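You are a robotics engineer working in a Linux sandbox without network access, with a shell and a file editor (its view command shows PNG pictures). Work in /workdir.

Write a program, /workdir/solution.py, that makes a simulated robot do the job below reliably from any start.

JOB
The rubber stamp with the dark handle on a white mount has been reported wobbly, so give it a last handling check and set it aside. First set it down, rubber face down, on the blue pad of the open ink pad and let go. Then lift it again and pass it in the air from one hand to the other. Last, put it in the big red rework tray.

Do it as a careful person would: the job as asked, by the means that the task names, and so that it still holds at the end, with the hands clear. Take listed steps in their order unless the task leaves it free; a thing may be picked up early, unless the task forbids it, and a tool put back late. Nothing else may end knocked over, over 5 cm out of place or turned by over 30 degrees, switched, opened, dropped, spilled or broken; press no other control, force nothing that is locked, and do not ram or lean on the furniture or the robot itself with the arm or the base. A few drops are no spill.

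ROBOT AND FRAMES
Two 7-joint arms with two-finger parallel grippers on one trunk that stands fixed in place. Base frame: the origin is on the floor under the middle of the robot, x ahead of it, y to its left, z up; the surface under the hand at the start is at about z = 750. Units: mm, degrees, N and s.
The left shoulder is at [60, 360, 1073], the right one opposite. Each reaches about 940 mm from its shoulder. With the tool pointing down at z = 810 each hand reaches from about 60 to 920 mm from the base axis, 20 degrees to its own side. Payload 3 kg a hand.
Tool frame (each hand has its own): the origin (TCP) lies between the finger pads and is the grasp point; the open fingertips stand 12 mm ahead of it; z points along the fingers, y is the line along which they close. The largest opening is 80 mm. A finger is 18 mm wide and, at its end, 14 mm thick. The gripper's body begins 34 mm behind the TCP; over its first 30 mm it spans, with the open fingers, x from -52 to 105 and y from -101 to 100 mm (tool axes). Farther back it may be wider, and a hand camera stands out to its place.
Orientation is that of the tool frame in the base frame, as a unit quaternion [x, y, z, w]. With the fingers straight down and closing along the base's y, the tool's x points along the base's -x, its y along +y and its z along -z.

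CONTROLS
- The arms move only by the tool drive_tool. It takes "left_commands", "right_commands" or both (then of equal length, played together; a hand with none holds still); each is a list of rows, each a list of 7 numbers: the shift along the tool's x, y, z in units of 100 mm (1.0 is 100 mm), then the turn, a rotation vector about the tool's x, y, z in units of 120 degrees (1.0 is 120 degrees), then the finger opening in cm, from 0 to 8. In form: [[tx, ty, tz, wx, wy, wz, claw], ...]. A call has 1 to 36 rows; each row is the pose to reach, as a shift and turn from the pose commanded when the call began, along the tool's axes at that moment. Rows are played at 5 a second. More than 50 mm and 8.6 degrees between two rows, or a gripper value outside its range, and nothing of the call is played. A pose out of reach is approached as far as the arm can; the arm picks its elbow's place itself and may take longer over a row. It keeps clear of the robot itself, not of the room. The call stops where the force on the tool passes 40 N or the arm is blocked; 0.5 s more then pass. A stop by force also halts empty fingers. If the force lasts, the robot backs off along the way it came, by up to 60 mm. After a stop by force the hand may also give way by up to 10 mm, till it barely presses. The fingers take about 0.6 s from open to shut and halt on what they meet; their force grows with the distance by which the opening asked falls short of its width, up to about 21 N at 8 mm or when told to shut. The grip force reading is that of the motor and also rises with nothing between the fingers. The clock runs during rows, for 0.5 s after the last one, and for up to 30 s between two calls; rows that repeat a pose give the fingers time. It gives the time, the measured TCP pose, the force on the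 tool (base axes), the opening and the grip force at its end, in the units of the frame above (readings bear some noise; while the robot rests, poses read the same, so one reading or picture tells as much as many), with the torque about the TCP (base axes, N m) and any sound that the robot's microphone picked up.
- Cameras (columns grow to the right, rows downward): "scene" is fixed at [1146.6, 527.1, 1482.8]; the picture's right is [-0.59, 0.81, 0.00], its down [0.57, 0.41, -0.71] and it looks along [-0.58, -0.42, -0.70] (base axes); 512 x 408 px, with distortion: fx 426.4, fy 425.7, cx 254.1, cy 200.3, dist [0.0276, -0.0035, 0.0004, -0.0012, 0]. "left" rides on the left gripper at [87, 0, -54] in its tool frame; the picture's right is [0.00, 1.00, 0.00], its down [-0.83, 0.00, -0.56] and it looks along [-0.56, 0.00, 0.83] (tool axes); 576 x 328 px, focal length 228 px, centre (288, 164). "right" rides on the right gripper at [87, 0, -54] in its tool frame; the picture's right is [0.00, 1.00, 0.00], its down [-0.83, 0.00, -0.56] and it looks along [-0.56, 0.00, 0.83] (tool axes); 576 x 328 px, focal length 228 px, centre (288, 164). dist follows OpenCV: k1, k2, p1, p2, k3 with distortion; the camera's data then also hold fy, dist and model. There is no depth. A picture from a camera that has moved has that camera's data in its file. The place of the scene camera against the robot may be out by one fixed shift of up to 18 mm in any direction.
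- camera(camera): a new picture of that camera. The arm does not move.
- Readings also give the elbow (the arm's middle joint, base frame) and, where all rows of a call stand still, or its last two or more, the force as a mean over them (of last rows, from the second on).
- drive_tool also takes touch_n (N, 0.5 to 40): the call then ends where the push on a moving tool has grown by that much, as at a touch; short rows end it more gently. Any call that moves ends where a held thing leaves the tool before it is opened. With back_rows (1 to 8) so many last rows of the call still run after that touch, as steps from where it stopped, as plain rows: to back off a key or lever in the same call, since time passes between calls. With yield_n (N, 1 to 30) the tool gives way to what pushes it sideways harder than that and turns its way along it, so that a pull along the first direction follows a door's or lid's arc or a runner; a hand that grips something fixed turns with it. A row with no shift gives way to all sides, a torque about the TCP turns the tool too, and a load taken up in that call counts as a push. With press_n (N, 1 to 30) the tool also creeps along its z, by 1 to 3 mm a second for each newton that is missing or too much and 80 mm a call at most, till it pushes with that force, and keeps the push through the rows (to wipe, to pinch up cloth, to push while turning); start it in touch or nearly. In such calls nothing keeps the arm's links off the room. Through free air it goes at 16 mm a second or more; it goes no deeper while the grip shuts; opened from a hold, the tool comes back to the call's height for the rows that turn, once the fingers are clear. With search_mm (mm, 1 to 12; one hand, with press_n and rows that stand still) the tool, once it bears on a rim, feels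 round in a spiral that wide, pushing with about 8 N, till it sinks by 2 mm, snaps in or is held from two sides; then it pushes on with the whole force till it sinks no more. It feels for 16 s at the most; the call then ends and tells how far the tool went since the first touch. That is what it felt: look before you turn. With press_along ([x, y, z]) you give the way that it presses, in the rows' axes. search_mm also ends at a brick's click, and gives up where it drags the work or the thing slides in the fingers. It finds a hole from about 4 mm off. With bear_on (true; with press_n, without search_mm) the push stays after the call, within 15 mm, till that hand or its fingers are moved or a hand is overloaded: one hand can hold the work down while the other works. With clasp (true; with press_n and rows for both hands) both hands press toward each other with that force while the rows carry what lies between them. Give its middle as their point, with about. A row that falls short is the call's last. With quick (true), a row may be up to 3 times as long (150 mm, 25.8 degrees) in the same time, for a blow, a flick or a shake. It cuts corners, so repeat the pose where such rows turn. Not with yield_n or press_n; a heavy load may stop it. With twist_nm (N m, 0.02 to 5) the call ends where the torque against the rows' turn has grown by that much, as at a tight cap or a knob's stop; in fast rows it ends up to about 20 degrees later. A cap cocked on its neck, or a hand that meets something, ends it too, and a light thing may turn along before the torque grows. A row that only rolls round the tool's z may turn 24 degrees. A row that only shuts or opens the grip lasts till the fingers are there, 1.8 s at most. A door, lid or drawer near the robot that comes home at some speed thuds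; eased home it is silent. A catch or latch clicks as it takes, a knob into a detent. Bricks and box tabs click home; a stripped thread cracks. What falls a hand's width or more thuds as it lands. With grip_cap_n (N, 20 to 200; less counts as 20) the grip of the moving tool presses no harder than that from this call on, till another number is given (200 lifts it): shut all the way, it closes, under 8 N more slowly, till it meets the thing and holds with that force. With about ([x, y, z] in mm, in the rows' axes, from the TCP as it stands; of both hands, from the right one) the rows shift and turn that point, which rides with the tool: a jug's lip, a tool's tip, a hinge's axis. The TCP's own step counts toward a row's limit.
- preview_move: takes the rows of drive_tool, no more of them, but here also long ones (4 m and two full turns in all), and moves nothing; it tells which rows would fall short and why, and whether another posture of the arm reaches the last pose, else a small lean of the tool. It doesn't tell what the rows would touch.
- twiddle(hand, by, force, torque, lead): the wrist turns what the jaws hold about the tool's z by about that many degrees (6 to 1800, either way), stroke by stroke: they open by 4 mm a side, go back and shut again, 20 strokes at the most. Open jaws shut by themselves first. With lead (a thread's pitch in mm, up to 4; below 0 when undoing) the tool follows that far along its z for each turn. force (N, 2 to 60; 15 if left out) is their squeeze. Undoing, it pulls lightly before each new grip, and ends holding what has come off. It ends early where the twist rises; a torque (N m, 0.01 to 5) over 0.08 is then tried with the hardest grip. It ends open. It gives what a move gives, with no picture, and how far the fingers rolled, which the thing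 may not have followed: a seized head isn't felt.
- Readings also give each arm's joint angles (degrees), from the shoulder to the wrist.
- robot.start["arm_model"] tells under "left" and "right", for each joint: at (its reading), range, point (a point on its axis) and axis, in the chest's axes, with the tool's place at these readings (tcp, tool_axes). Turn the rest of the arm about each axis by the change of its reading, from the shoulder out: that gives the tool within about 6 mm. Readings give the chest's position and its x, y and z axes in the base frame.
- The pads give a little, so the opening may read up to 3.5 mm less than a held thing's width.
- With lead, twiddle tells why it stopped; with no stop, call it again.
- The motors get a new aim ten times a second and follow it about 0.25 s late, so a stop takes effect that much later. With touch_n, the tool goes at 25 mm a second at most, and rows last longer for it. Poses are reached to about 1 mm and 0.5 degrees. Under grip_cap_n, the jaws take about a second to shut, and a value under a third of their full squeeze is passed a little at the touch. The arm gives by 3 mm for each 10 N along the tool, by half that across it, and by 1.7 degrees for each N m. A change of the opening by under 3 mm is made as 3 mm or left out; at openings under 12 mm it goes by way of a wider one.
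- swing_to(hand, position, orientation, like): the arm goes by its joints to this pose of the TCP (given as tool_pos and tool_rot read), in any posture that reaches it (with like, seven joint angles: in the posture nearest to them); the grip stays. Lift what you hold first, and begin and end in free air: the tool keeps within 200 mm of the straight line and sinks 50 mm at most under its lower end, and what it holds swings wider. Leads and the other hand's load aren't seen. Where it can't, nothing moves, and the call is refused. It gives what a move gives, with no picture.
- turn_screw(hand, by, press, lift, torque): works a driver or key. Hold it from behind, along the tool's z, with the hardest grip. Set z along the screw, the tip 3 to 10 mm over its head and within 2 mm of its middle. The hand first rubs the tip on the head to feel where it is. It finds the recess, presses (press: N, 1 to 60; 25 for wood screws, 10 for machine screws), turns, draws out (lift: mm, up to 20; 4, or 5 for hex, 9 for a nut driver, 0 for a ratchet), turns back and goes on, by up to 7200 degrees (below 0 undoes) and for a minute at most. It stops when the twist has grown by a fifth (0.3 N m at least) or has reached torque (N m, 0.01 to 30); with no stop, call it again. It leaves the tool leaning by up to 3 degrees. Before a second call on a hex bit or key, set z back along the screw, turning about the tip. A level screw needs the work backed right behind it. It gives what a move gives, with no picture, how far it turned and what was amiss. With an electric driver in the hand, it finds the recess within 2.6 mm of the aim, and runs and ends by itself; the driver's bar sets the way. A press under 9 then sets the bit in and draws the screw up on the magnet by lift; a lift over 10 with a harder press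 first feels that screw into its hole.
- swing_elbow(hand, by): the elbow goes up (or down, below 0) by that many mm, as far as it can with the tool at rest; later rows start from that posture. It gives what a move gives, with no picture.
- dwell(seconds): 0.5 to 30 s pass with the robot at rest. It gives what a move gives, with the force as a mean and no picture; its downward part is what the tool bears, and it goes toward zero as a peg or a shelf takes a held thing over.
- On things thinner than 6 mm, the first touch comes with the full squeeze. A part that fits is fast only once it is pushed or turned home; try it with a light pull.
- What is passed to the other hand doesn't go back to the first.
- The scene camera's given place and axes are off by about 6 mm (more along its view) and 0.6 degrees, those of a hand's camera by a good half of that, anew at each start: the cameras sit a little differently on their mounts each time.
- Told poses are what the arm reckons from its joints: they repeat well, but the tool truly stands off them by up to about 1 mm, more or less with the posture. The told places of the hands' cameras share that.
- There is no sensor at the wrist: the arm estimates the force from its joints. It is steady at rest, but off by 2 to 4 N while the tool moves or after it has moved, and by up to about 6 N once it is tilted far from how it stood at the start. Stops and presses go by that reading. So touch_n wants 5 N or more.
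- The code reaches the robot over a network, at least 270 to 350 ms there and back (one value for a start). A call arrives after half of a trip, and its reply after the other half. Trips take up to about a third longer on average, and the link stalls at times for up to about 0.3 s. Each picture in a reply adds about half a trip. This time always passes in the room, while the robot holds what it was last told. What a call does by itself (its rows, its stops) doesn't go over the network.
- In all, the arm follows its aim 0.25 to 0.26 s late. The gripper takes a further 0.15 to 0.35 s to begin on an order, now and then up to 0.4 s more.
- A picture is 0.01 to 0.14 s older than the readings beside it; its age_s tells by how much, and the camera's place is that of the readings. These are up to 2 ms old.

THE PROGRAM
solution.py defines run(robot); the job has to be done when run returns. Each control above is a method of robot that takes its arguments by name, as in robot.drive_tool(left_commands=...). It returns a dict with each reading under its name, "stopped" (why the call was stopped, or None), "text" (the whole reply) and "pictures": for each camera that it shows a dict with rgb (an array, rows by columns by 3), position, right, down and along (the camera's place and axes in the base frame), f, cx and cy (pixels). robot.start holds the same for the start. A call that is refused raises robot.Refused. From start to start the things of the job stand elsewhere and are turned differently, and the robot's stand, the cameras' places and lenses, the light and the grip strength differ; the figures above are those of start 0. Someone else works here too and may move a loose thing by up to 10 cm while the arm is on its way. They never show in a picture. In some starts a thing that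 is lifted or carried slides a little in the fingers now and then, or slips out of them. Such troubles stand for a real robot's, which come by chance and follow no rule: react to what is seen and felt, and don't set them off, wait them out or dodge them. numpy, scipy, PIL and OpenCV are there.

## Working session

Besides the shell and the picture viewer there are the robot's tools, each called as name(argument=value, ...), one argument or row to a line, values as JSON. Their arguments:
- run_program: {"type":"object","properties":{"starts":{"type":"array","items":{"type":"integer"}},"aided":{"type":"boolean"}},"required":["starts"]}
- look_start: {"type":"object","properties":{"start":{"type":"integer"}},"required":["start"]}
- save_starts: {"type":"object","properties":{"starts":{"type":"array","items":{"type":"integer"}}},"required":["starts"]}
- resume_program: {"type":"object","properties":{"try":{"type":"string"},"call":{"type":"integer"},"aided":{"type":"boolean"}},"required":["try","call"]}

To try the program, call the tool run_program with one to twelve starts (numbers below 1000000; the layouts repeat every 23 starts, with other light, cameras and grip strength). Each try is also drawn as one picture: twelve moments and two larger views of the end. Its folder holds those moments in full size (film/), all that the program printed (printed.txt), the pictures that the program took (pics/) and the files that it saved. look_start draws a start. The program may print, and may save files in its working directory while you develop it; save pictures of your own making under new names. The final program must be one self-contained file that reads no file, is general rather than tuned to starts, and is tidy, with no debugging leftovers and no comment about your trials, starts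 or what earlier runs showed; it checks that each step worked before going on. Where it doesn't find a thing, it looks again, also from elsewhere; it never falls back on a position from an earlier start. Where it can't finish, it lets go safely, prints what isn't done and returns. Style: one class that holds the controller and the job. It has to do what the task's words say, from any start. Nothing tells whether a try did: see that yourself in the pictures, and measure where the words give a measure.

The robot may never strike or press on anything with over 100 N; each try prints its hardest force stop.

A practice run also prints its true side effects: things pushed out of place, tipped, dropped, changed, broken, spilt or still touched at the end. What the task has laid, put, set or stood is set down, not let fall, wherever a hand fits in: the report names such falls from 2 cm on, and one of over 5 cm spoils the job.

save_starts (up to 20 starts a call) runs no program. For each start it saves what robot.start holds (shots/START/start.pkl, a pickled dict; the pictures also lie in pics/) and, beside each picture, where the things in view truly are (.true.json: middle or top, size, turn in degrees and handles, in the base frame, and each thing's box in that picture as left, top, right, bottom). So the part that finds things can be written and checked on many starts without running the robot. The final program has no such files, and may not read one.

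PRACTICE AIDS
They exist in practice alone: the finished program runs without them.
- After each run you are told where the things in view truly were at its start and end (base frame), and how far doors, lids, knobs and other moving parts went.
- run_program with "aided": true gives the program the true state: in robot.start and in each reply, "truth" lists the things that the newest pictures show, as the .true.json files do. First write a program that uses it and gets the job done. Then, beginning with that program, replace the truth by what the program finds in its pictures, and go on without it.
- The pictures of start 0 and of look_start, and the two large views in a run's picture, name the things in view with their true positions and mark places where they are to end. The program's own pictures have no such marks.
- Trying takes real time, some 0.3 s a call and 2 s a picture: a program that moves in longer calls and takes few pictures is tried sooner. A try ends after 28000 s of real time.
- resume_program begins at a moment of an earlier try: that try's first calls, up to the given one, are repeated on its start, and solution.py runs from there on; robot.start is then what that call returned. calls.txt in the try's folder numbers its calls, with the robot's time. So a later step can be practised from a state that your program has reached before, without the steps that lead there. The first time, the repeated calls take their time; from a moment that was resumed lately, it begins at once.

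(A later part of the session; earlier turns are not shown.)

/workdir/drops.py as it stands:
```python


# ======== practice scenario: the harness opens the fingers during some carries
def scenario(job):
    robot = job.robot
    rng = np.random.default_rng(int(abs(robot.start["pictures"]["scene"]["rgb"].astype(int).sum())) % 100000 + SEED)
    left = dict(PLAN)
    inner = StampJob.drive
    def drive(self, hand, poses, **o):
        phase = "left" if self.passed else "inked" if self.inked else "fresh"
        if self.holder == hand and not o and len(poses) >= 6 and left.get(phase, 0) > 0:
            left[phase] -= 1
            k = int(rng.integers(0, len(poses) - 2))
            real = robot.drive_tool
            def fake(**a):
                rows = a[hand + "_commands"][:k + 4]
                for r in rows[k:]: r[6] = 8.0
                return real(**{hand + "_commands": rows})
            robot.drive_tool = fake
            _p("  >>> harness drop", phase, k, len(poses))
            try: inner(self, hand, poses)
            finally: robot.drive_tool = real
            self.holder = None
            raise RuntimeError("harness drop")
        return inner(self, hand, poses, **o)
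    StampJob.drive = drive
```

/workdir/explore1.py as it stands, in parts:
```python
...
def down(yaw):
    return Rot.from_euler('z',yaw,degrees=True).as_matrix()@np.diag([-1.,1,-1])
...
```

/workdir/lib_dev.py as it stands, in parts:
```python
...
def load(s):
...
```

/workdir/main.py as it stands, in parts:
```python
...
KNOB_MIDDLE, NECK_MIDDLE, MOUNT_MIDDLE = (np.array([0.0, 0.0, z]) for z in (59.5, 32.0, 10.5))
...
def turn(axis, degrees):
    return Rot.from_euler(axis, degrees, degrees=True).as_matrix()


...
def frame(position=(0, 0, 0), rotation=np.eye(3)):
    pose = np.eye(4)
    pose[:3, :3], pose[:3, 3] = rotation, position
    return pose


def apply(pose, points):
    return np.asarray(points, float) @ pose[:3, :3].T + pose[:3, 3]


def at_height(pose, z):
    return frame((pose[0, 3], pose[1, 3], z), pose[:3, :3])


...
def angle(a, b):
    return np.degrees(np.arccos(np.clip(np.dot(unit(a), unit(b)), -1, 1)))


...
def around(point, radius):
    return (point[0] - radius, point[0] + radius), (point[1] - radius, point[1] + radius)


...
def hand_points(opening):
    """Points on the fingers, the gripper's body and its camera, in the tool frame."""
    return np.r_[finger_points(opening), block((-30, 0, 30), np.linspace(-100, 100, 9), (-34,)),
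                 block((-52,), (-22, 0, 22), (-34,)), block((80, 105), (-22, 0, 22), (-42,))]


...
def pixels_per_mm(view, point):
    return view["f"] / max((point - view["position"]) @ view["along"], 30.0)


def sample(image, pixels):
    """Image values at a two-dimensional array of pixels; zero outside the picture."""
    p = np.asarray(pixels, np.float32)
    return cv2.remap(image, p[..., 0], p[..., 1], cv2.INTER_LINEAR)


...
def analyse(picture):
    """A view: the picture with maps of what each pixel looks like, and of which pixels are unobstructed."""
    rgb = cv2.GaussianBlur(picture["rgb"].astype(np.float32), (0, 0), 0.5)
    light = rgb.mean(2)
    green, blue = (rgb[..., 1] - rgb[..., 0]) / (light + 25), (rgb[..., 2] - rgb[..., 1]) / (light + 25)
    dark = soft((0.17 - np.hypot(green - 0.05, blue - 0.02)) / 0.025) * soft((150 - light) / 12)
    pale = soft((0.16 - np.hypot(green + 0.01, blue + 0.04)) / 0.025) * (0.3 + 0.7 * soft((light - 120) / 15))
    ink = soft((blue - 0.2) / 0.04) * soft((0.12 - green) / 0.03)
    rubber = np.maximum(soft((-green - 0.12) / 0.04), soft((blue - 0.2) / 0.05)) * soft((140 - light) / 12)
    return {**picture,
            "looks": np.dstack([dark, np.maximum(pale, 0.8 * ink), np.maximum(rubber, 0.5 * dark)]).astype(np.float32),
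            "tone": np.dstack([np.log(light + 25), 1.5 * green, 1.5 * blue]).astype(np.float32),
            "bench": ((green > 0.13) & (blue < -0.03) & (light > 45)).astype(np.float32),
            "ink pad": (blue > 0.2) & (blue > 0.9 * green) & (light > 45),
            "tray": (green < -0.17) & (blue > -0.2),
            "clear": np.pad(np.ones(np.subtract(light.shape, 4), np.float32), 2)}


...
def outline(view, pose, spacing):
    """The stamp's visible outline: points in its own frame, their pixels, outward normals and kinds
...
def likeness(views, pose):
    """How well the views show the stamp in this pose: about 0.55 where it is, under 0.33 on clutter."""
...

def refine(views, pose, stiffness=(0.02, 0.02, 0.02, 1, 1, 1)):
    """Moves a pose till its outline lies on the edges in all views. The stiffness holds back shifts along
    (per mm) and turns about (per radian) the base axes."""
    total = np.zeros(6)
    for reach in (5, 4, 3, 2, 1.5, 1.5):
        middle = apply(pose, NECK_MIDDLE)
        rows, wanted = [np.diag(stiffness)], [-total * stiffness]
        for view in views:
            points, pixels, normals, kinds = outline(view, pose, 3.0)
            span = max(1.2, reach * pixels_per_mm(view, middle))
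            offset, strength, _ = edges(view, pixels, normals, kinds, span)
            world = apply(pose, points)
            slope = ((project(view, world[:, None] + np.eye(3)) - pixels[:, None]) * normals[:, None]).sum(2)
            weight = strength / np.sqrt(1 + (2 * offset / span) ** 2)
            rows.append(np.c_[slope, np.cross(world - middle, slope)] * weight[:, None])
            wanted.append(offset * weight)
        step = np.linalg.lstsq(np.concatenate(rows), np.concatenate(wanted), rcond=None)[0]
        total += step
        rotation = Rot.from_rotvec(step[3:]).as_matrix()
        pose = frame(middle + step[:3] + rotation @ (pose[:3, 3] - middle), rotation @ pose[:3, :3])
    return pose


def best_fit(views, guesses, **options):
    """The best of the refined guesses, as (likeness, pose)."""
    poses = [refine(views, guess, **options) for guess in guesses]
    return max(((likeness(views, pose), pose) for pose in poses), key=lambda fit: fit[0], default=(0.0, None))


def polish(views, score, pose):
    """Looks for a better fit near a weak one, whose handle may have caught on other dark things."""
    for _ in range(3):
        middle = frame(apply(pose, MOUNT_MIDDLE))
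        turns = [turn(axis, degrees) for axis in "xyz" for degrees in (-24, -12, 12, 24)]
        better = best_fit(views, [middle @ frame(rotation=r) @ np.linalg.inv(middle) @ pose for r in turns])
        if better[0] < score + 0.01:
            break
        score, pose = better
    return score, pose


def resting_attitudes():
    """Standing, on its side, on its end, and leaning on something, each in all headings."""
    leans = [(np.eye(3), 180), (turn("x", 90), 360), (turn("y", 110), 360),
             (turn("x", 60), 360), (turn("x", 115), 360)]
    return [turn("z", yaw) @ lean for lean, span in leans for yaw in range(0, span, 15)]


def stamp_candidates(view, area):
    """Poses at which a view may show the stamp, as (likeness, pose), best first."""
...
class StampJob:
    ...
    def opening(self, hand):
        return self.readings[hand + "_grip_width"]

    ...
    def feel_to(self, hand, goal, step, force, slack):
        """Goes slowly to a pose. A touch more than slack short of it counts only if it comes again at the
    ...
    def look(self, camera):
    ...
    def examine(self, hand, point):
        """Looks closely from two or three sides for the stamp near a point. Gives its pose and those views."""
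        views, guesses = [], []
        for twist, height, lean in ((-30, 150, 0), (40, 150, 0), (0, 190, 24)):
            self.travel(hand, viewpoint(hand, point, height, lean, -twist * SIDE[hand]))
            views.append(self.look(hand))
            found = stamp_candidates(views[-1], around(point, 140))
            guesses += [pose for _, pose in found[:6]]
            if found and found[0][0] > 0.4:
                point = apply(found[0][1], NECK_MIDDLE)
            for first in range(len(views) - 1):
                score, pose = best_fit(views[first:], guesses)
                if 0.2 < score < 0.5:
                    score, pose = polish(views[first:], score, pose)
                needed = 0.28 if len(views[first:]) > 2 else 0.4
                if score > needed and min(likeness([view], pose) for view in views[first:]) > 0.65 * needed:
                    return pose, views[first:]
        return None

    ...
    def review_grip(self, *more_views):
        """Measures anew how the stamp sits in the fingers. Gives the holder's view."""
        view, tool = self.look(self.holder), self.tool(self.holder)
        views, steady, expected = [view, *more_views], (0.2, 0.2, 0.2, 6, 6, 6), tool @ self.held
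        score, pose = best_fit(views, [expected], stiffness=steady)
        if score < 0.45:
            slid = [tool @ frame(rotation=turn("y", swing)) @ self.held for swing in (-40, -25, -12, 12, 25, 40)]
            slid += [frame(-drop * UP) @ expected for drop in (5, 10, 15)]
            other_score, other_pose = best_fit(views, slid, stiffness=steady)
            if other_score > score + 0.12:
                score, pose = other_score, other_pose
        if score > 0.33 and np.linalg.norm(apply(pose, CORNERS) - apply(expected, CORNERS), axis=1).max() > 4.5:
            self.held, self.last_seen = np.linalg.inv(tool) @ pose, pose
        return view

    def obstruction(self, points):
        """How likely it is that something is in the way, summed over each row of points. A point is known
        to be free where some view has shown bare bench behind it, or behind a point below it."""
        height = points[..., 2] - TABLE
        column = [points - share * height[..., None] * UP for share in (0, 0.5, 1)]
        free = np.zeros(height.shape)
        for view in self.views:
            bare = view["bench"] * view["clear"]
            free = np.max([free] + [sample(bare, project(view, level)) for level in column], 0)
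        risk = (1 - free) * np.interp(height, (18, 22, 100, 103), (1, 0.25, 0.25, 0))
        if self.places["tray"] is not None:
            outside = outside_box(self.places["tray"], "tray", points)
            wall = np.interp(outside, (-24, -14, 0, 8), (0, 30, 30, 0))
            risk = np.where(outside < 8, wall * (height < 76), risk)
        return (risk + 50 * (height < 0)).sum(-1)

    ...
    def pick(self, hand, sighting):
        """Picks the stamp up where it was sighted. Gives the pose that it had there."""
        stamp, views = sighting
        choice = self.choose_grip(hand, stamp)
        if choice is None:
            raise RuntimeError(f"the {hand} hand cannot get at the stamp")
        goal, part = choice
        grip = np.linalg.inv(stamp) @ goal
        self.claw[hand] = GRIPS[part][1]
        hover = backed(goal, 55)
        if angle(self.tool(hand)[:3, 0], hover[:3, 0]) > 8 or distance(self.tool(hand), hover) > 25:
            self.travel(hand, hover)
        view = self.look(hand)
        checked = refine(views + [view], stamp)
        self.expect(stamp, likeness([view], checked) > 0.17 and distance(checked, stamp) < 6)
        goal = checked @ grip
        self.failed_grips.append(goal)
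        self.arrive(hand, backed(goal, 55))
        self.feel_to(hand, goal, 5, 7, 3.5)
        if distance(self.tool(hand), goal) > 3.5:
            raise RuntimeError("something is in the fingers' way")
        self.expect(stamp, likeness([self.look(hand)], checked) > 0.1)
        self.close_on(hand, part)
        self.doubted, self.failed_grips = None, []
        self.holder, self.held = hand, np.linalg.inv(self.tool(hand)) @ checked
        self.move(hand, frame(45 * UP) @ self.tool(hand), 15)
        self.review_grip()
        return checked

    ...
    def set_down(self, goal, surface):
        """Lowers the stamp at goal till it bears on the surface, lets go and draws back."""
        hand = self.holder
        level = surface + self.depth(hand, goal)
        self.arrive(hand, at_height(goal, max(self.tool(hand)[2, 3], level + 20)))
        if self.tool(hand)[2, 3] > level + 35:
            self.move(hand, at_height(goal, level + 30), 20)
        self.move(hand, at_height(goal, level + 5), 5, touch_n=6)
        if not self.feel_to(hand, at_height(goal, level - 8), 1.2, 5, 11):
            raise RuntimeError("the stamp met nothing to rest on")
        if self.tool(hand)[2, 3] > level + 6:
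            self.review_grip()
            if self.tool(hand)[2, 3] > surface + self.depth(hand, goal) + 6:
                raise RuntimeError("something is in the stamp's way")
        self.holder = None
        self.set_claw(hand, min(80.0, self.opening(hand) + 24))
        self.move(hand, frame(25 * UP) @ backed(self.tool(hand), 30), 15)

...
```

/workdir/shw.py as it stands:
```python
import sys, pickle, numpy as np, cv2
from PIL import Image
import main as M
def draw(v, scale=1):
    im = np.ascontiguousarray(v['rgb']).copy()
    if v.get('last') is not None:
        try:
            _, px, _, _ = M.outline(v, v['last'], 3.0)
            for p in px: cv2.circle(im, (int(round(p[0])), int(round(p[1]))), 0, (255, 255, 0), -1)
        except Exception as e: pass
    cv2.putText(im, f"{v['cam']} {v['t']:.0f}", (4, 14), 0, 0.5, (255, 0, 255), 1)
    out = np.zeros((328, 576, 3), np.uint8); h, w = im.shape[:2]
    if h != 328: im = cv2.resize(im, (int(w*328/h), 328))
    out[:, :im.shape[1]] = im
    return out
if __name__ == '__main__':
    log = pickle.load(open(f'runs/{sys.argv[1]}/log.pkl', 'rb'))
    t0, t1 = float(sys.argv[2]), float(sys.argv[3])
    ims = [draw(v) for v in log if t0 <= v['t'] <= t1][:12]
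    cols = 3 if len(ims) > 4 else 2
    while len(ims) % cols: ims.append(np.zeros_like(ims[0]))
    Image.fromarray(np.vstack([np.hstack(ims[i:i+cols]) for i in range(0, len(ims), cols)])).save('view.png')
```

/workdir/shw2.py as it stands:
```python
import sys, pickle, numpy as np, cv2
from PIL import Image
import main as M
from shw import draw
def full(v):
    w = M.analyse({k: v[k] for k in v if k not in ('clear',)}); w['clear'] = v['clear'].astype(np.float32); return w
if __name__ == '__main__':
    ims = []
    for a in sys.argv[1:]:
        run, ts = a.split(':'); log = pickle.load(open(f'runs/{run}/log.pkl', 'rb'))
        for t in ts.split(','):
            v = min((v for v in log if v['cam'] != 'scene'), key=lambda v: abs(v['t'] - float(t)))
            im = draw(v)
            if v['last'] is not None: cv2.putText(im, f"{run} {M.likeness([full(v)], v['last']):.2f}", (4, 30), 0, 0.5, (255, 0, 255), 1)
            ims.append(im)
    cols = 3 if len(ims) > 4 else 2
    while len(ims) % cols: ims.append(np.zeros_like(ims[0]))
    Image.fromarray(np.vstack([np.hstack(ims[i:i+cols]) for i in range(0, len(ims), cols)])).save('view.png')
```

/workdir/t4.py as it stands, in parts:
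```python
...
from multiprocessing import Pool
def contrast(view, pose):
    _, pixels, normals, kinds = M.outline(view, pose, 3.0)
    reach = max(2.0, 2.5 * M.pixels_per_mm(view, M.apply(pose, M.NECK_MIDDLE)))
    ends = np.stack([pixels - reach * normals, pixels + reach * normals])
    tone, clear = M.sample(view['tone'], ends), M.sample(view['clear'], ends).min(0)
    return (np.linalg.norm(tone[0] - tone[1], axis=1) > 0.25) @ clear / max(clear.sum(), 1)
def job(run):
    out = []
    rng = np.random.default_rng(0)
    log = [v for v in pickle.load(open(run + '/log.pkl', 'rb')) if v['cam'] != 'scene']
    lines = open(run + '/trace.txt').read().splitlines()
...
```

View /workdir/view.png

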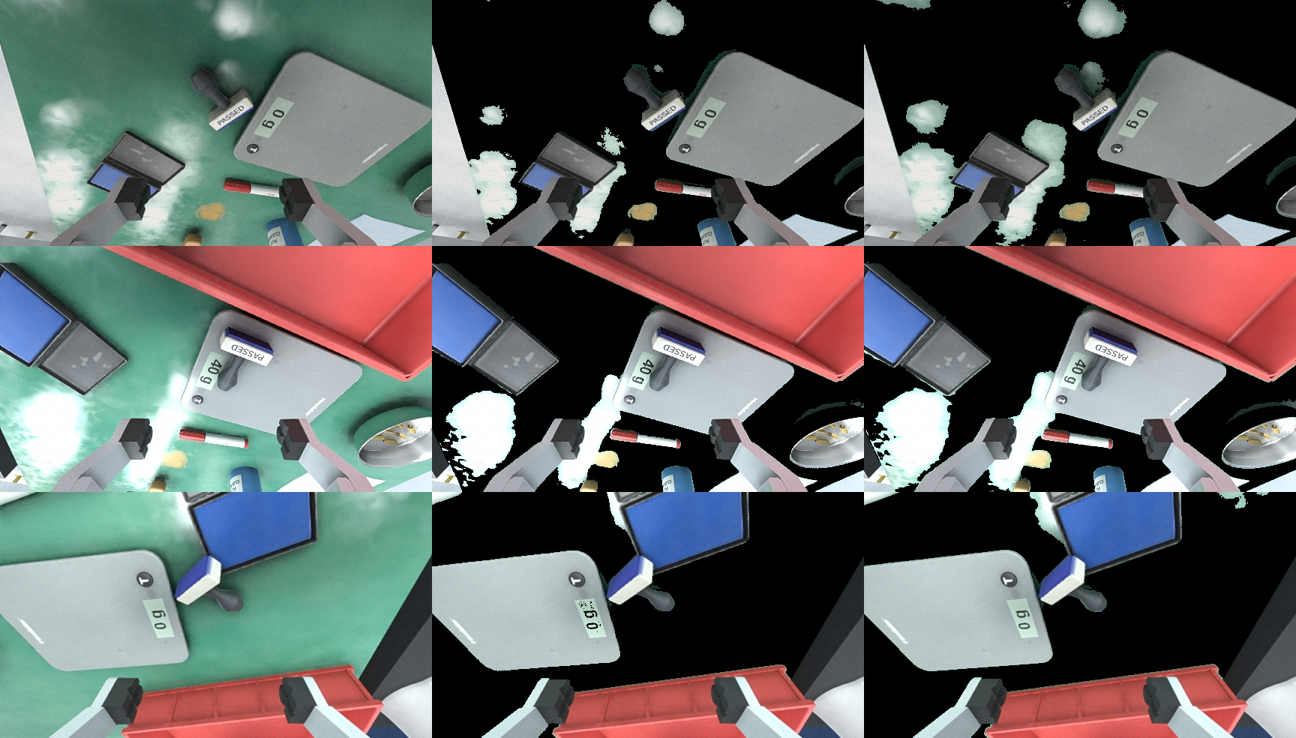

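```bash
cd /workdir && python - <<'EOF'
s = open('main.py').read()
def rep(a, b, n=1):
    global s
    assert s.count(a) == n, (a, s.count(a))
    s = s.replace(a, b)
rep('''            "bench": ((green > 0.13) & (blue < -0.03) & (light > 45)).astype(np.float32),''',
    '''            "bench": cv2.erode(((green > 0.17) & (blue < -0.03) & (light > 45)).astype(np.float32), np.ones((5, 5))),''')
rep('''np.interp(height, (18, 22, 100, 103), (1, 0.25, 0.25, 0))''', '''np.interp(height, (18, 22, 36, 40, 100, 103), (1.5, 0.7, 0.7, 0.25, 0.25, 0))''')
rep('''def refine(views, pose, stiffness''', '''def contrast(view, pose):
    """The share of the stamp's outline across which the picture changes, whatever the light on it."""
    _, pixels, normals, _ = outline(view, pose, 3.0)
    reach = max(2.0, 2.5 * pixels_per_mm(view, apply(pose, NECK_MIDDLE)))
    ends = np.stack([pixels - reach * normals, pixels + reach * normals])
    tone, clear = sample(view["tone"], ends), sample(view["clear"], ends).min(0)
    return (np.linalg.norm(tone[0] - tone[1], axis=1) > 0.25) @ clear / max(clear.sum(), 1)


def refine(views, pose, stiffness''')
a = s.index('def polish('); b = s.index('def resting_attitudes')
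s = s[:a] + '''def polish(views, score, pose, pivots, **options):
    """Looks for a better fit near a weak one, by turning the stamp about points of its own frame."""
    turns = [frame(pivot) @ frame(rotation=turn(axis, degrees)) @ frame(-pivot)
             for pivot, axis, degrees in product(pivots, "xyz", (-28, -14, 14, 28))]
    for _ in range(3):
        better = best_fit(views, [pose @ change for change in turns], **options)
        if better[0] < score + 0.01:
            break
        score, pose = better
    return score, pose


''' + s[b:]
rep('''polish(views[first:], score, pose)''', '''polish(views[first:], score, pose, (MOUNT_MIDDLE, KNOB_MIDDLE))''')
rep('''            other_score, other_pose = best_fit(views, slid, stiffness=steady)
''', '''            other_score, other_pose = best_fit(views, slid, stiffness=steady)
            if other_score < 0.33:
                pinched = np.linalg.inv(self.held)[:3, 3]
                other_score, other_pose = polish(views, other_score, other_pose, [pinched], stiffness=steady)
''')
rep('''likeness([view], checked) > 0.17 and''', '''contrast(view, checked) > 0.42 and''')
rep('''likeness([self.look(hand)], checked) > 0.1)''', '''contrast(self.look(hand), checked) > 0.4)''')
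rep('''        if not self.feel_to(hand, at_height(goal, level - 8), 1.2, 5, 11):
            raise RuntimeError("the stamp met nothing to rest on")
''', '''        if not self.feel_to(hand, at_height(goal, level - 8), 1.2, 5, 11):
            # A stamp that swings up in the fingers gives no push: the fingertips themselves go down.
            lowest = surface - (hand_points(self.opening(hand)) @ goal[2, :3]).min() + 2
            if lowest < level - 10:
                self.feel_to(hand, at_height(goal, lowest), 2, 5, level - lowest)
''')
open('main.py', 'w').write(s)
EOF
cat > t5.py <<'EOF'
import pickle, numpy as np, time
import main as M
from shw2 import full
log = [v for v in pickle.load(open('runs/011_start21/log.pkl', 'rb')) if v['cam'] != 'scene']
vs = [v for v in log if 238 < v['t'] < 251]
print([v['t'] for v in vs])
ws = [full(v) for v in vs]
tr = vs[-1]['truth']
def err(p, tr): return (M.apply(p, (0, 0, 37)) - tr['centre']).round(1), round(M.angle(p[:3, 2], M.UP) - tr['tilt'], 1)
guesses = [p for w in ws for _, p in M.stamp_candidates(w, M.around(tr['centre'], 140))[:6]]
for sub in (ws[:2], ws):
    s, p = M.best_fit(sub, guesses); print(round(s, 2), err(p, tr))
    t = time.time(); s, p = M.polish(sub, s, p, (M.MOUNT_MIDDLE, M.KNOB_MIDDLE)); print(' ->', round(s, 2), err(p, tr), [round(M.likeness([w], p), 2) for w in sub], round(time.time() - t, 1), 's')
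v = min(log, key=lambda v: abs(v['t'] - 269)); w = full(v)
s, p = M.best_fit([w], [v['last']], stiffness=(0.2, 0.2, 0.2, 6, 6, 6)); print(round(s, 2), err(p, v['truth']))
s, p = M.polish([w], s, p, [M.KNOB_MIDDLE], stiffness=(0.2, 0.2, 0.2, 6, 6, 6)); print(round(s, 2), err(p, v['truth']))
EOF
python t5.py
```

```text
[238.1, 242.2, 245.9, 249.9]
0.3 (array([-9.3, -2.5, -4.8]), np.float64(-19.2))
 -> 0.49 (array([-1.2, -1.3, -0. ]), np.float64(0.0)) [np.float64(0.51), np.float64(0.41)] 0.8 s
0.3 (array([-8.2, -3.8, -4.8]), np.float64(-3.0))
 -> 0.47 (array([-0.1, -1.3, -1.9]), np.float64(0.0)) [np.float64(0.5), np.float64(0.41), np.float64(0.46), np.float64(0.38)] 1.1 s
0.25 (array([-5.2,  0.8, -5.8]), np.float64(-9.4))
0.48 (array([ 1.5,  1.1, -0.9]), np.float64(-6.1))
```

```bash
cd /workdir && (cat main.py hook.py drops.py; echo 'SEED=1; PLAN={"fresh":1,"inked":1,"left":1}') > solution.py
```

```text
(no output)
```

run_program(
  starts=[23,24,25,26,27,28,29,30,31,32,33,43],
  aided=true,
)

```text
start 23: the program ran to its end; ended at 320 s after 187 calls; force stops 0; side effects: none; picture: runs/012_start23/film.png
truly, at the start (base frame, mm): rubber stamp middle [634.0, -235.0, 787.0], turned -149.0 degrees; ink pad top [509.0, 40.0, 764.0], turned 8.0 degrees; rework tray middle [610.0, 330.0, 785.0], turned 180.0 degrees; ink pad middle [504.0, 76.0, 758.0], turned 8.0 degrees; parts scale tare button middle [694.0, 15.0, 769.0], slid to -0.0 (shut 0.0, open 2.0); parts scale middle [780.0, 70.0, 759.0], turned -90.0 degrees; bench brush middle [700.0, -330.0, 767.0], turned -90.0 degrees
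truly, at the end (base frame, mm): rubber stamp middle [591.0, 356.0, 767.0], turned -1.0 degrees; ink pad top [509.0, 40.0, 764.0], turned 8.0 degrees; rework tray middle [610.0, 330.0, 785.0], turned 180.0 degrees; ink pad middle [504.0, 76.0, 758.0], turned 8.0 degrees; parts scale middle [780.0, 70.0, 759.0], turned -90.0 degrees; parts scale tare button middle [694.0, 15.0, 769.0], slid to -0.0 (shut 0.0, open 2.0); bench brush middle [700.0, -330.0, 767.0], turned -90.0 degrees; lot book middle [705.0, -470.0, 753.0], turned -90.0 degrees
truly, parts that move: parts scale tare button slides from 0 (shut) to 2 (open) mm: -0 at the start, -0 to -0 on the way, -0 at the end
Done: the stamp was inked, passed from hand to hand and laid in the rework tray.

start 24: the program ran to its end; ended at 510 s after 289 calls; force stops 0; side effects: none; picture: runs/012_start24/film.png
truly, at the start (base frame, mm): rubber stamp middle [622.0, -242.0, 787.0], turned 12.0 degrees; ink pad top [463.0, -11.0, 764.0], turned 97.0 degrees; rework tray middle [505.0, 323.0, 785.0], turned -10.0 degrees; bench brush middle [650.0, -380.0, 767.0], turned -90.0 degrees; marker pen middle [710.0, -130.0, 759.0], turned -172.0 degrees; parts scale tare button middle [644.0, -35.0, 769.0], slid to -0.0 (shut 0.0, open 2.0)
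truly, at the end (base frame, mm): rubber stamp middle [577.0, 94.0, 763.0], turned -159.0 degrees; ink pad top [463.0, -11.0, 764.0], turned 97.0 degrees; rework tray middle [505.0, 323.0, 785.0], turned -10.0 degrees; bench brush middle [650.0, -380.0, 767.0], turned -90.0 degrees; lot book middle [655.0, -520.0, 753.0], turned -90.0 degrees
truly, parts that move: parts scale tare button slides from 0 (shut) to 2 (open) mm: -0 at the start, -0 to -0 on the way, -0 at the end
Not done: putting it in the tray.

start 25: the program ran to its end; ended at 323 s after 181 calls; force stops 0; side effects: none; picture: runs/012_start25/film.png
truly, at the start (base frame, mm): rubber stamp middle [544.0, -321.0, 787.0], turned 40.0 degrees; ink pad top [496.0, -97.0, 764.0], turned -25.0 degrees; rework tray middle [560.0, 355.0, 785.0], turned -160.0 degrees; bench brush middle [700.0, -380.0, 767.0], turned -90.0 degrees; parts scale tare button middle [694.0, -35.0, 769.0], slid to -0.0 (shut 0.0, open 2.0); parts scale middle [780.0, 20.0, 759.0], turned -90.0 degrees; ink pad middle [511.0, -64.0, 758.0], turned -25.0 degrees; marker pen middle [760.0, -130.0, 759.0], turned -172.0 degrees; lot book middle [705.0, -520.0, 753.0], turned -90.0 degrees; flux cleaner wick pot middle [890.0, -250.0, 799.0], turned -180.0 degrees
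truly, at the end (base frame, mm): rubber stamp middle [569.0, 330.0, 767.0], turned 20.0 degrees; ink pad top [496.0, -97.0, 764.0], turned -25.0 degrees; rework tray middle [560.0, 355.0, 785.0], turned -160.0 degrees; bench brush middle [700.0, -380.0, 767.0], turned -90.0 degrees; parts scale middle [780.0, 20.0, 759.0], turned -90.0 degrees; parts scale tare button middle [694.0, -35.0, 769.0], slid to -0.0 (shut 0.0, open 2.0); lot book middle [705.0, -520.0, 753.0], turned -90.0 degrees
truly, parts that move: parts scale tare button slides from 0 (shut) to 2 (open) mm: -0 at the start, -0 to -0 on the way, -0 at the end
Done: the stamp was inked, passed from hand to hand and laid in the rework tray.

start 26: the program ran to its end; ended at 520 s after 314 calls; force stops 0; side effects: none; picture: runs/012_start26/film.png
truly, at the start (base frame, mm): rubber stamp middle [360.0, -235.0, 787.0], turned 174.0 degrees; ink pad top [442.0, -17.0, 764.0], turned -163.0 degrees; rework tray middle [670.0, 335.0, 785.0], turned -171.0 degrees; parts scale tare button middle [644.0, -35.0, 769.0], slid to -0.0 (shut 0.0, open 2.0); marker pen middle [710.0, -130.0, 759.0], turned -172.0 degrees; ink pad middle [452.0, -52.0, 758.0], turned -163.0 degrees; bench brush middle [650.0, -380.0, 767.0], turned -90.0 degrees; parts scale middle [730.0, 20.0, 759.0], turned -90.0 degrees; flux cleaner wick pot middle [840.0, -250.0, 799.0], turned 180.0 degrees
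truly, at the end (base frame, mm): rubber stamp middle [670.0, 355.0, 767.0], turned -171.0 degrees; ink pad top [442.0, -17.0, 764.0], turned -163.0 degrees; rework tray middle [670.0, 335.0, 785.0], turned -171.0 degrees; parts scale middle [730.0, 20.0, 759.0], turned -90.0 degrees; bench brush middle [650.0, -380.0, 767.0], turned -90.0 degrees; parts scale tare button middle [644.0, -35.0, 769.0], slid to -0.0 (shut 0.0, open 2.0); lot book middle [655.0, -520.0, 753.0], turned -90.0 degrees
truly, parts that move: parts scale tare button slides from 0 (shut) to 2 (open) mm: -0 at the start, -0 to -0 on the way, -0 at the end
Done: the stamp was inked, passed from hand to hand and laid in the rework tray.

start 27: the program ran to its end; ended at 370 s after 199 calls; force stops 0; side effects: none; picture: runs/012_start27/film.png
truly, at the start (base frame, mm): rubber stamp middle [409.0, -296.0, 787.0], turned 70.0 degrees; ink pad top [577.0, -251.0, 764.0], turned 5.0 degrees; rework tray middle [765.0, 349.0, 785.0], turned 173.0 degrees; ink pad middle [574.0, -215.0, 758.0], turned 5.0 degrees; parts scale tare button middle [694.0, -35.0, 769.0], slid to -0.0 (shut 0.0, open 2.0); parts scale middle [780.0, 20.0, 759.0], turned -90.0 degrees; bench brush middle [700.0, -380.0, 767.0], turned -90.0 degrees; marker pen middle [760.0, -130.0, 759.0], turned -172.0 degrees; lot book middle [705.0, -520.0, 753.0], turned -90.0 degrees
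truly, at the end (base frame, mm): rubber stamp middle [763.0, 322.0, 767.0], turned 172.0 degrees; ink pad top [577.0, -251.0, 764.0], turned 5.0 degrees; rework tray middle [765.0, 349.0, 785.0], turned 173.0 degrees; parts scale middle [780.0, 20.0, 759.0], turned -90.0 degrees; ink pad middle [574.0, -216.0, 758.0], turned 5.0 degrees; bench brush middle [700.0, -380.0, 767.0], turned -90.0 degrees; parts scale tare button middle [694.0, -35.0, 769.0], slid to -0.0 (shut 0.0, open 2.0); lot book middle [705.0, -520.0, 753.0], turned -90.0 degrees; brass standoff middle [1029.0, 41.0, 767.0], turned 169.0 degrees; brass standoff middle [1029.0, 20.0, 767.0], turned -173.0 degrees
truly, parts that move: parts scale tare button slides from 0 (shut) to 2 (open) mm: -0 at the start, -0 to -0 on the way, -0 at the end
Done: the stamp was inked, passed from hand to hand and laid in the rework tray.

start 28: the program ran to its end; ended at 345 s after 205 calls; force stops 0; side effects: none; picture: runs/012_start28/film.png
truly, at the start (base frame, mm): rubber stamp middle [749.0, -172.0, 787.0], turned 145.0 degrees; ink pad top [553.0, -25.0, 764.0], turned 77.0 degrees; rework tray middle [587.0, 416.0, 785.0], turned 1.0 degrees; bench brush middle [750.0, -330.0, 767.0], turned -90.0 degrees; marker pen middle [810.0, -80.0, 759.0], turned -172.0 degrees; ink pad middle [518.0, -17.0, 758.0], turned 77.0 degrees; parts scale tare button middle [744.0, 15.0, 769.0], slid to -0.0 (shut 0.0, open 2.0); flux cleaner wick pot middle [940.0, -200.0, 799.0], turned -180.0 degrees; lot book middle [755.0, -470.0, 753.0], turned -90.0 degrees
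truly, at the end (base frame, mm): rubber stamp middle [560.0, 417.0, 767.0], turned 87.0 degrees; ink pad top [553.0, -20.0, 764.0], turned 77.0 degrees; rework tray middle [587.0, 416.0, 785.0], turned 0.0 degrees; bench brush middle [750.0, -330.0, 767.0], turned -90.0 degrees
truly, parts that move: parts scale tare button slides from 0 (shut) to 2 (open) mm: -0 at the start, -0 to -0 on the way, -0 at the end
Done: the stamp was inked, passed from hand to hand and laid in the rework tray.

start 29: the program ran to its end; ended at 2558 s after 1262 calls; force stops 1, the hardest at 40 N; side effects: stamp on the floor; stamp was dropped, not set down; rubber stamp was let fall 77 cm into its place; picture: runs/012_start29/film.png
truly, at the start (base frame, mm): rubber stamp middle [668.0, -246.0, 787.0], turned 90.0 degrees; ink pad top [460.0, -115.0, 764.0], turned 5.0 degrees; rework tray middle [665.0, 345.0, 785.0], turned -100.0 degrees; bench brush middle [700.0, -380.0, 767.0], turned -90.0 degrees; ink pad middle [457.0, -79.0, 758.0], turned 5.0 degrees; marker pen middle [760.0, -130.0, 759.0], turned -172.0 degrees; parts scale tare button middle [694.0, -35.0, 769.0], slid to -0.0 (shut 0.0, open 2.0); parts scale middle [780.0, 20.0, 759.0], turned -90.0 degrees; flux cleaner wick pot middle [890.0, -250.0, 799.0], turned 180.0 degrees; lot book middle [705.0, -520.0, 753.0], turned -90.0 degrees
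truly, at the end (base frame, mm): ink pad top [460.0, -115.0, 764.0], turned 5.0 degrees; rework tray middle [665.0, 345.0, 785.0], turned -100.0 degrees; bench brush middle [700.0, -380.0, 767.0], turned -90.0 degrees; lot book middle [705.0, -520.0, 753.0], turned -90.0 degrees; ink pad middle [457.0, -79.0, 758.0], turned 5.0 degrees
truly, parts that move: parts scale tare button slides from 0 (shut) to 2 (open) mm: -0 at the start, -0 to -0 on the way, -0 at the end
Not done: passing it to the other hand, putting it in the tray.

start 30: the program ran to its end; ended at 321 s after 182 calls; force stops 0; side effects: none; picture: runs/012_start30/film.png
truly, at the start (base frame, mm): rubber stamp middle [570.0, -223.0, 787.0], turned -98.0 degrees; ink pad top [663.0, -101.0, 764.0], turned 179.0 degrees; rework tray middle [862.0, 400.0, 785.0], turned -162.0 degrees; ink pad middle [662.0, -137.0, 758.0], turned 179.0 degrees; bench brush middle [750.0, -330.0, 767.0], turned -90.0 degrees; marker pen middle [810.0, -80.0, 759.0], turned -172.0 degrees; parts scale tare button middle [744.0, 15.0, 769.0], slid to -0.0 (shut 0.0, open 2.0)
truly, at the end (base frame, mm): rubber stamp middle [862.0, 427.0, 767.0], turned -162.0 degrees; ink pad top [663.0, -101.0, 764.0], turned 179.0 degrees; rework tray middle [862.0, 400.0, 785.0], turned -162.0 degrees; parts scale middle [830.0, 70.0, 759.0], turned -90.0 degrees; parts scale tare button middle [744.0, 15.0, 769.0], slid to -0.0 (shut 0.0, open 2.0); bench brush middle [750.0, -330.0, 767.0], turned -90.0 degrees; steel parts dish middle [1100.0, 70.0, 771.0], turned 180.0 degrees
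truly, parts that move: parts scale tare button slides from 0 (shut) to 2 (open) mm: -0 at the start, -0 to -0 on the way, -0 at the end
Done: the stamp was inked, passed from hand to hand and laid in the rework tray.

start 31: the program ran to its end; ended at 372 s after 199 calls; force stops 0; side effects: none; picture: runs/012_start31/film.png
truly, at the start (base frame, mm): rubber stamp middle [438.0, -122.0, 787.0], turned 118.0 degrees; ink pad top [588.0, -190.0, 764.0], turned 154.0 degrees; rework tray middle [766.0, 287.0, 785.0], turned -174.0 degrees; ink pad middle [572.0, -222.0, 758.0], turned 154.0 degrees; bench brush middle [700.0, -380.0, 767.0], turned -90.0 degrees; marker pen middle [760.0, -130.0, 759.0], turned -172.0 degrees; parts scale tare button middle [694.0, -35.0, 769.0], slid to -0.0 (shut 0.0, open 2.0); flux cleaner wick pot middle [890.0, -250.0, 799.0], turned 180.0 degrees
truly, at the end (base frame, mm): rubber stamp middle [767.0, 260.0, 767.0], turned -174.0 degrees; ink pad top [588.0, -190.0, 764.0], turned 154.0 degrees; rework tray middle [766.0, 287.0, 785.0], turned -174.0 degrees; parts scale middle [780.0, 20.0, 759.0], turned -90.0 degrees; parts scale tare button middle [694.0, -35.0, 769.0], slid to -0.0 (shut 0.0, open 2.0); brass standoff middle [1029.0, 40.0, 767.0], turned 169.0 degrees; bench brush middle [700.0, -380.0, 767.0], turned -90.0 degrees; ink pad middle [572.0, -222.0, 758.0], turned 154.0 degrees; brass standoff middle [1029.0, 19.0, 767.0], turned -173.0 degrees; brass standoff middle [1065.0, 41.0, 767.0], turned 160.0 degrees; brass standoff middle [1029.0, -2.0, 767.0], turned -155.0 degrees; steel parts dish middle [1050.0, 20.0, 771.0], turned 180.0 degrees; brass standoff middle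 [1065.0, 20.0, 767.0], turned 178.0 degrees; lot book middle [705.0, -520.0, 753.0], turned -90.0 degrees; brass standoff middle [1065.0, -1.0, 767.0], turned -164.0 degrees; marker pen middle [760.0, -130.0, 759.0], turned -172.0 degrees
truly, parts that move: parts scale tare button slides from 0 (shut) to 2 (open) mm: -0 at the start, -0 to -0 on the way, -0 at the end
Done: the stamp was inked, passed from hand to hand and laid in the rework tray.

start 32: the program ran to its end; ended at 489 s after 257 calls; force stops 0; side effects: none; picture: runs/012_start32/film.png
truly, at the start (base frame, mm): rubber stamp middle [467.0, -318.0, 787.0], turned -81.0 degrees; ink pad top [506.0, 27.0, 764.0], turned -124.0 degrees; rework tray middle [634.0, 380.0, 785.0], turned 93.0 degrees; ink pad middle [536.0, 7.0, 758.0], turned -124.0 degrees
truly, at the end (base frame, mm): rubber stamp middle [698.0, 255.0, 767.0], turned 23.0 degrees; ink pad top [505.0, 27.0, 764.0], turned -123.0 degrees; rework tray middle [634.0, 380.0, 785.0], turned 93.0 degrees; parts scale tare button middle [744.0, 15.0, 769.0], slid to -0.0 (shut 0.0, open 2.0); parts scale middle [830.0, 70.0, 759.0], turned -90.0 degrees; ink pad middle [536.0, 7.0, 758.0], turned -123.0 degrees; marker pen middle [810.0, -80.0, 759.0], turned -172.0 degrees; bench brush middle [750.0, -330.0, 767.0], turned -90.0 degrees
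truly, parts that move: parts scale tare button slides from 0 (shut) to 2 (open) mm: -0 at the start, -0 to -0 on the way, -0 at the end
The stamp has fallen into the tray where no hand fits in; it stays there.
Done: the stamp was inked, passed from hand to hand and laid in the rework tray.

start 33: the program ran to its end; ended at 349 s after 189 calls; force stops 0; side effects: stamp was dropped, not set down; rubber stamp was let fall 11 cm into its place; picture: runs/012_start33/film.png
truly, at the start (base frame, mm): rubber stamp middle [500.0, -21.0, 787.0], turned 167.0 degrees; ink pad top [642.0, -212.0, 764.0], turned 3.0 degrees; rework tray middle [599.0, 410.0, 785.0], turned -161.0 degrees; ink pad middle [640.0, -177.0, 758.0], turned 3.0 degrees; parts scale tare button middle [744.0, 15.0, 769.0], slid to -0.0 (shut 0.0, open 2.0); marker pen middle [810.0, -80.0, 759.0], turned -172.0 degrees; bench brush middle [750.0, -330.0, 767.0], turned -90.0 degrees; parts scale middle [830.0, 70.0, 759.0], turned -90.0 degrees; flux cleaner wick pot middle [940.0, -200.0, 799.0], turned 180.0 degrees
truly, at the end (base frame, mm): rubber stamp middle [615.0, 376.0, 775.0], turned 108.0 degrees; ink pad top [643.0, -210.0, 764.0], turned 2.0 degrees; rework tray middle [599.0, 410.0, 785.0], turned -161.0 degrees; parts scale middle [830.0, 70.0, 759.0], turned -90.0 degrees; parts scale tare button middle [744.0, 15.0, 769.0], slid to -0.0 (shut 0.0, open 2.0); ink pad middle [642.0, -174.0, 758.0], turned 2.0 degrees; bench brush middle [750.0, -330.0, 767.0], turned -90.0 degrees
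truly, parts that move: parts scale tare button slides from 0 (shut) to 2 (open) mm: -0 at the start, -0 to -0 on the way, -0 at the end
Done: the stamp was inked, passed from hand to hand and laid in the rework tray.

start 43: the program ran to its end; ended at 900 s after 469 calls; force stops 0; side effects: stamp was dropped, not set down; rubber stamp was let fall 13 cm into its place; picture: runs/012_start43/film.png
truly, at the start (base frame, mm): rubber stamp middle [635.0, -151.0, 787.0], turned 142.0 degrees; ink pad top [424.0, -26.0, 764.0], turned -166.0 degrees; rework tray middle [435.0, 385.0, 785.0], turned -174.0 degrees; ink pad middle [433.0, -61.0, 758.0], turned -166.0 degrees; parts scale tare button middle [544.0, 15.0, 769.0], slid to -0.0 (shut 0.0, open 2.0); marker pen middle [610.0, -80.0, 759.0], turned -172.0 degrees; parts scale middle [630.0, 70.0, 759.0], turned -90.0 degrees; bench brush middle [550.0, -330.0, 767.0], turned -90.0 degrees; flux cleaner wick pot middle [740.0, -200.0, 799.0], turned 180.0 degrees
truly, at the end (base frame, mm): rubber stamp middle [477.0, 402.0, 775.0], turned -137.0 degrees; ink pad top [424.0, -26.0, 764.0], turned -166.0 degrees; rework tray middle [435.0, 385.0, 785.0], turned -174.0 degrees; bench brush middle [550.0, -330.0, 767.0], turned -90.0 degrees; lot book middle [555.0, -470.0, 753.0], turned -90.0 degrees
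truly, parts that move: parts scale tare button slides from 0 (shut) to 2 (open) mm: -0 at the start, -0 to -0 on the way, -0 at the end
Not done: putting it in the tray.
```

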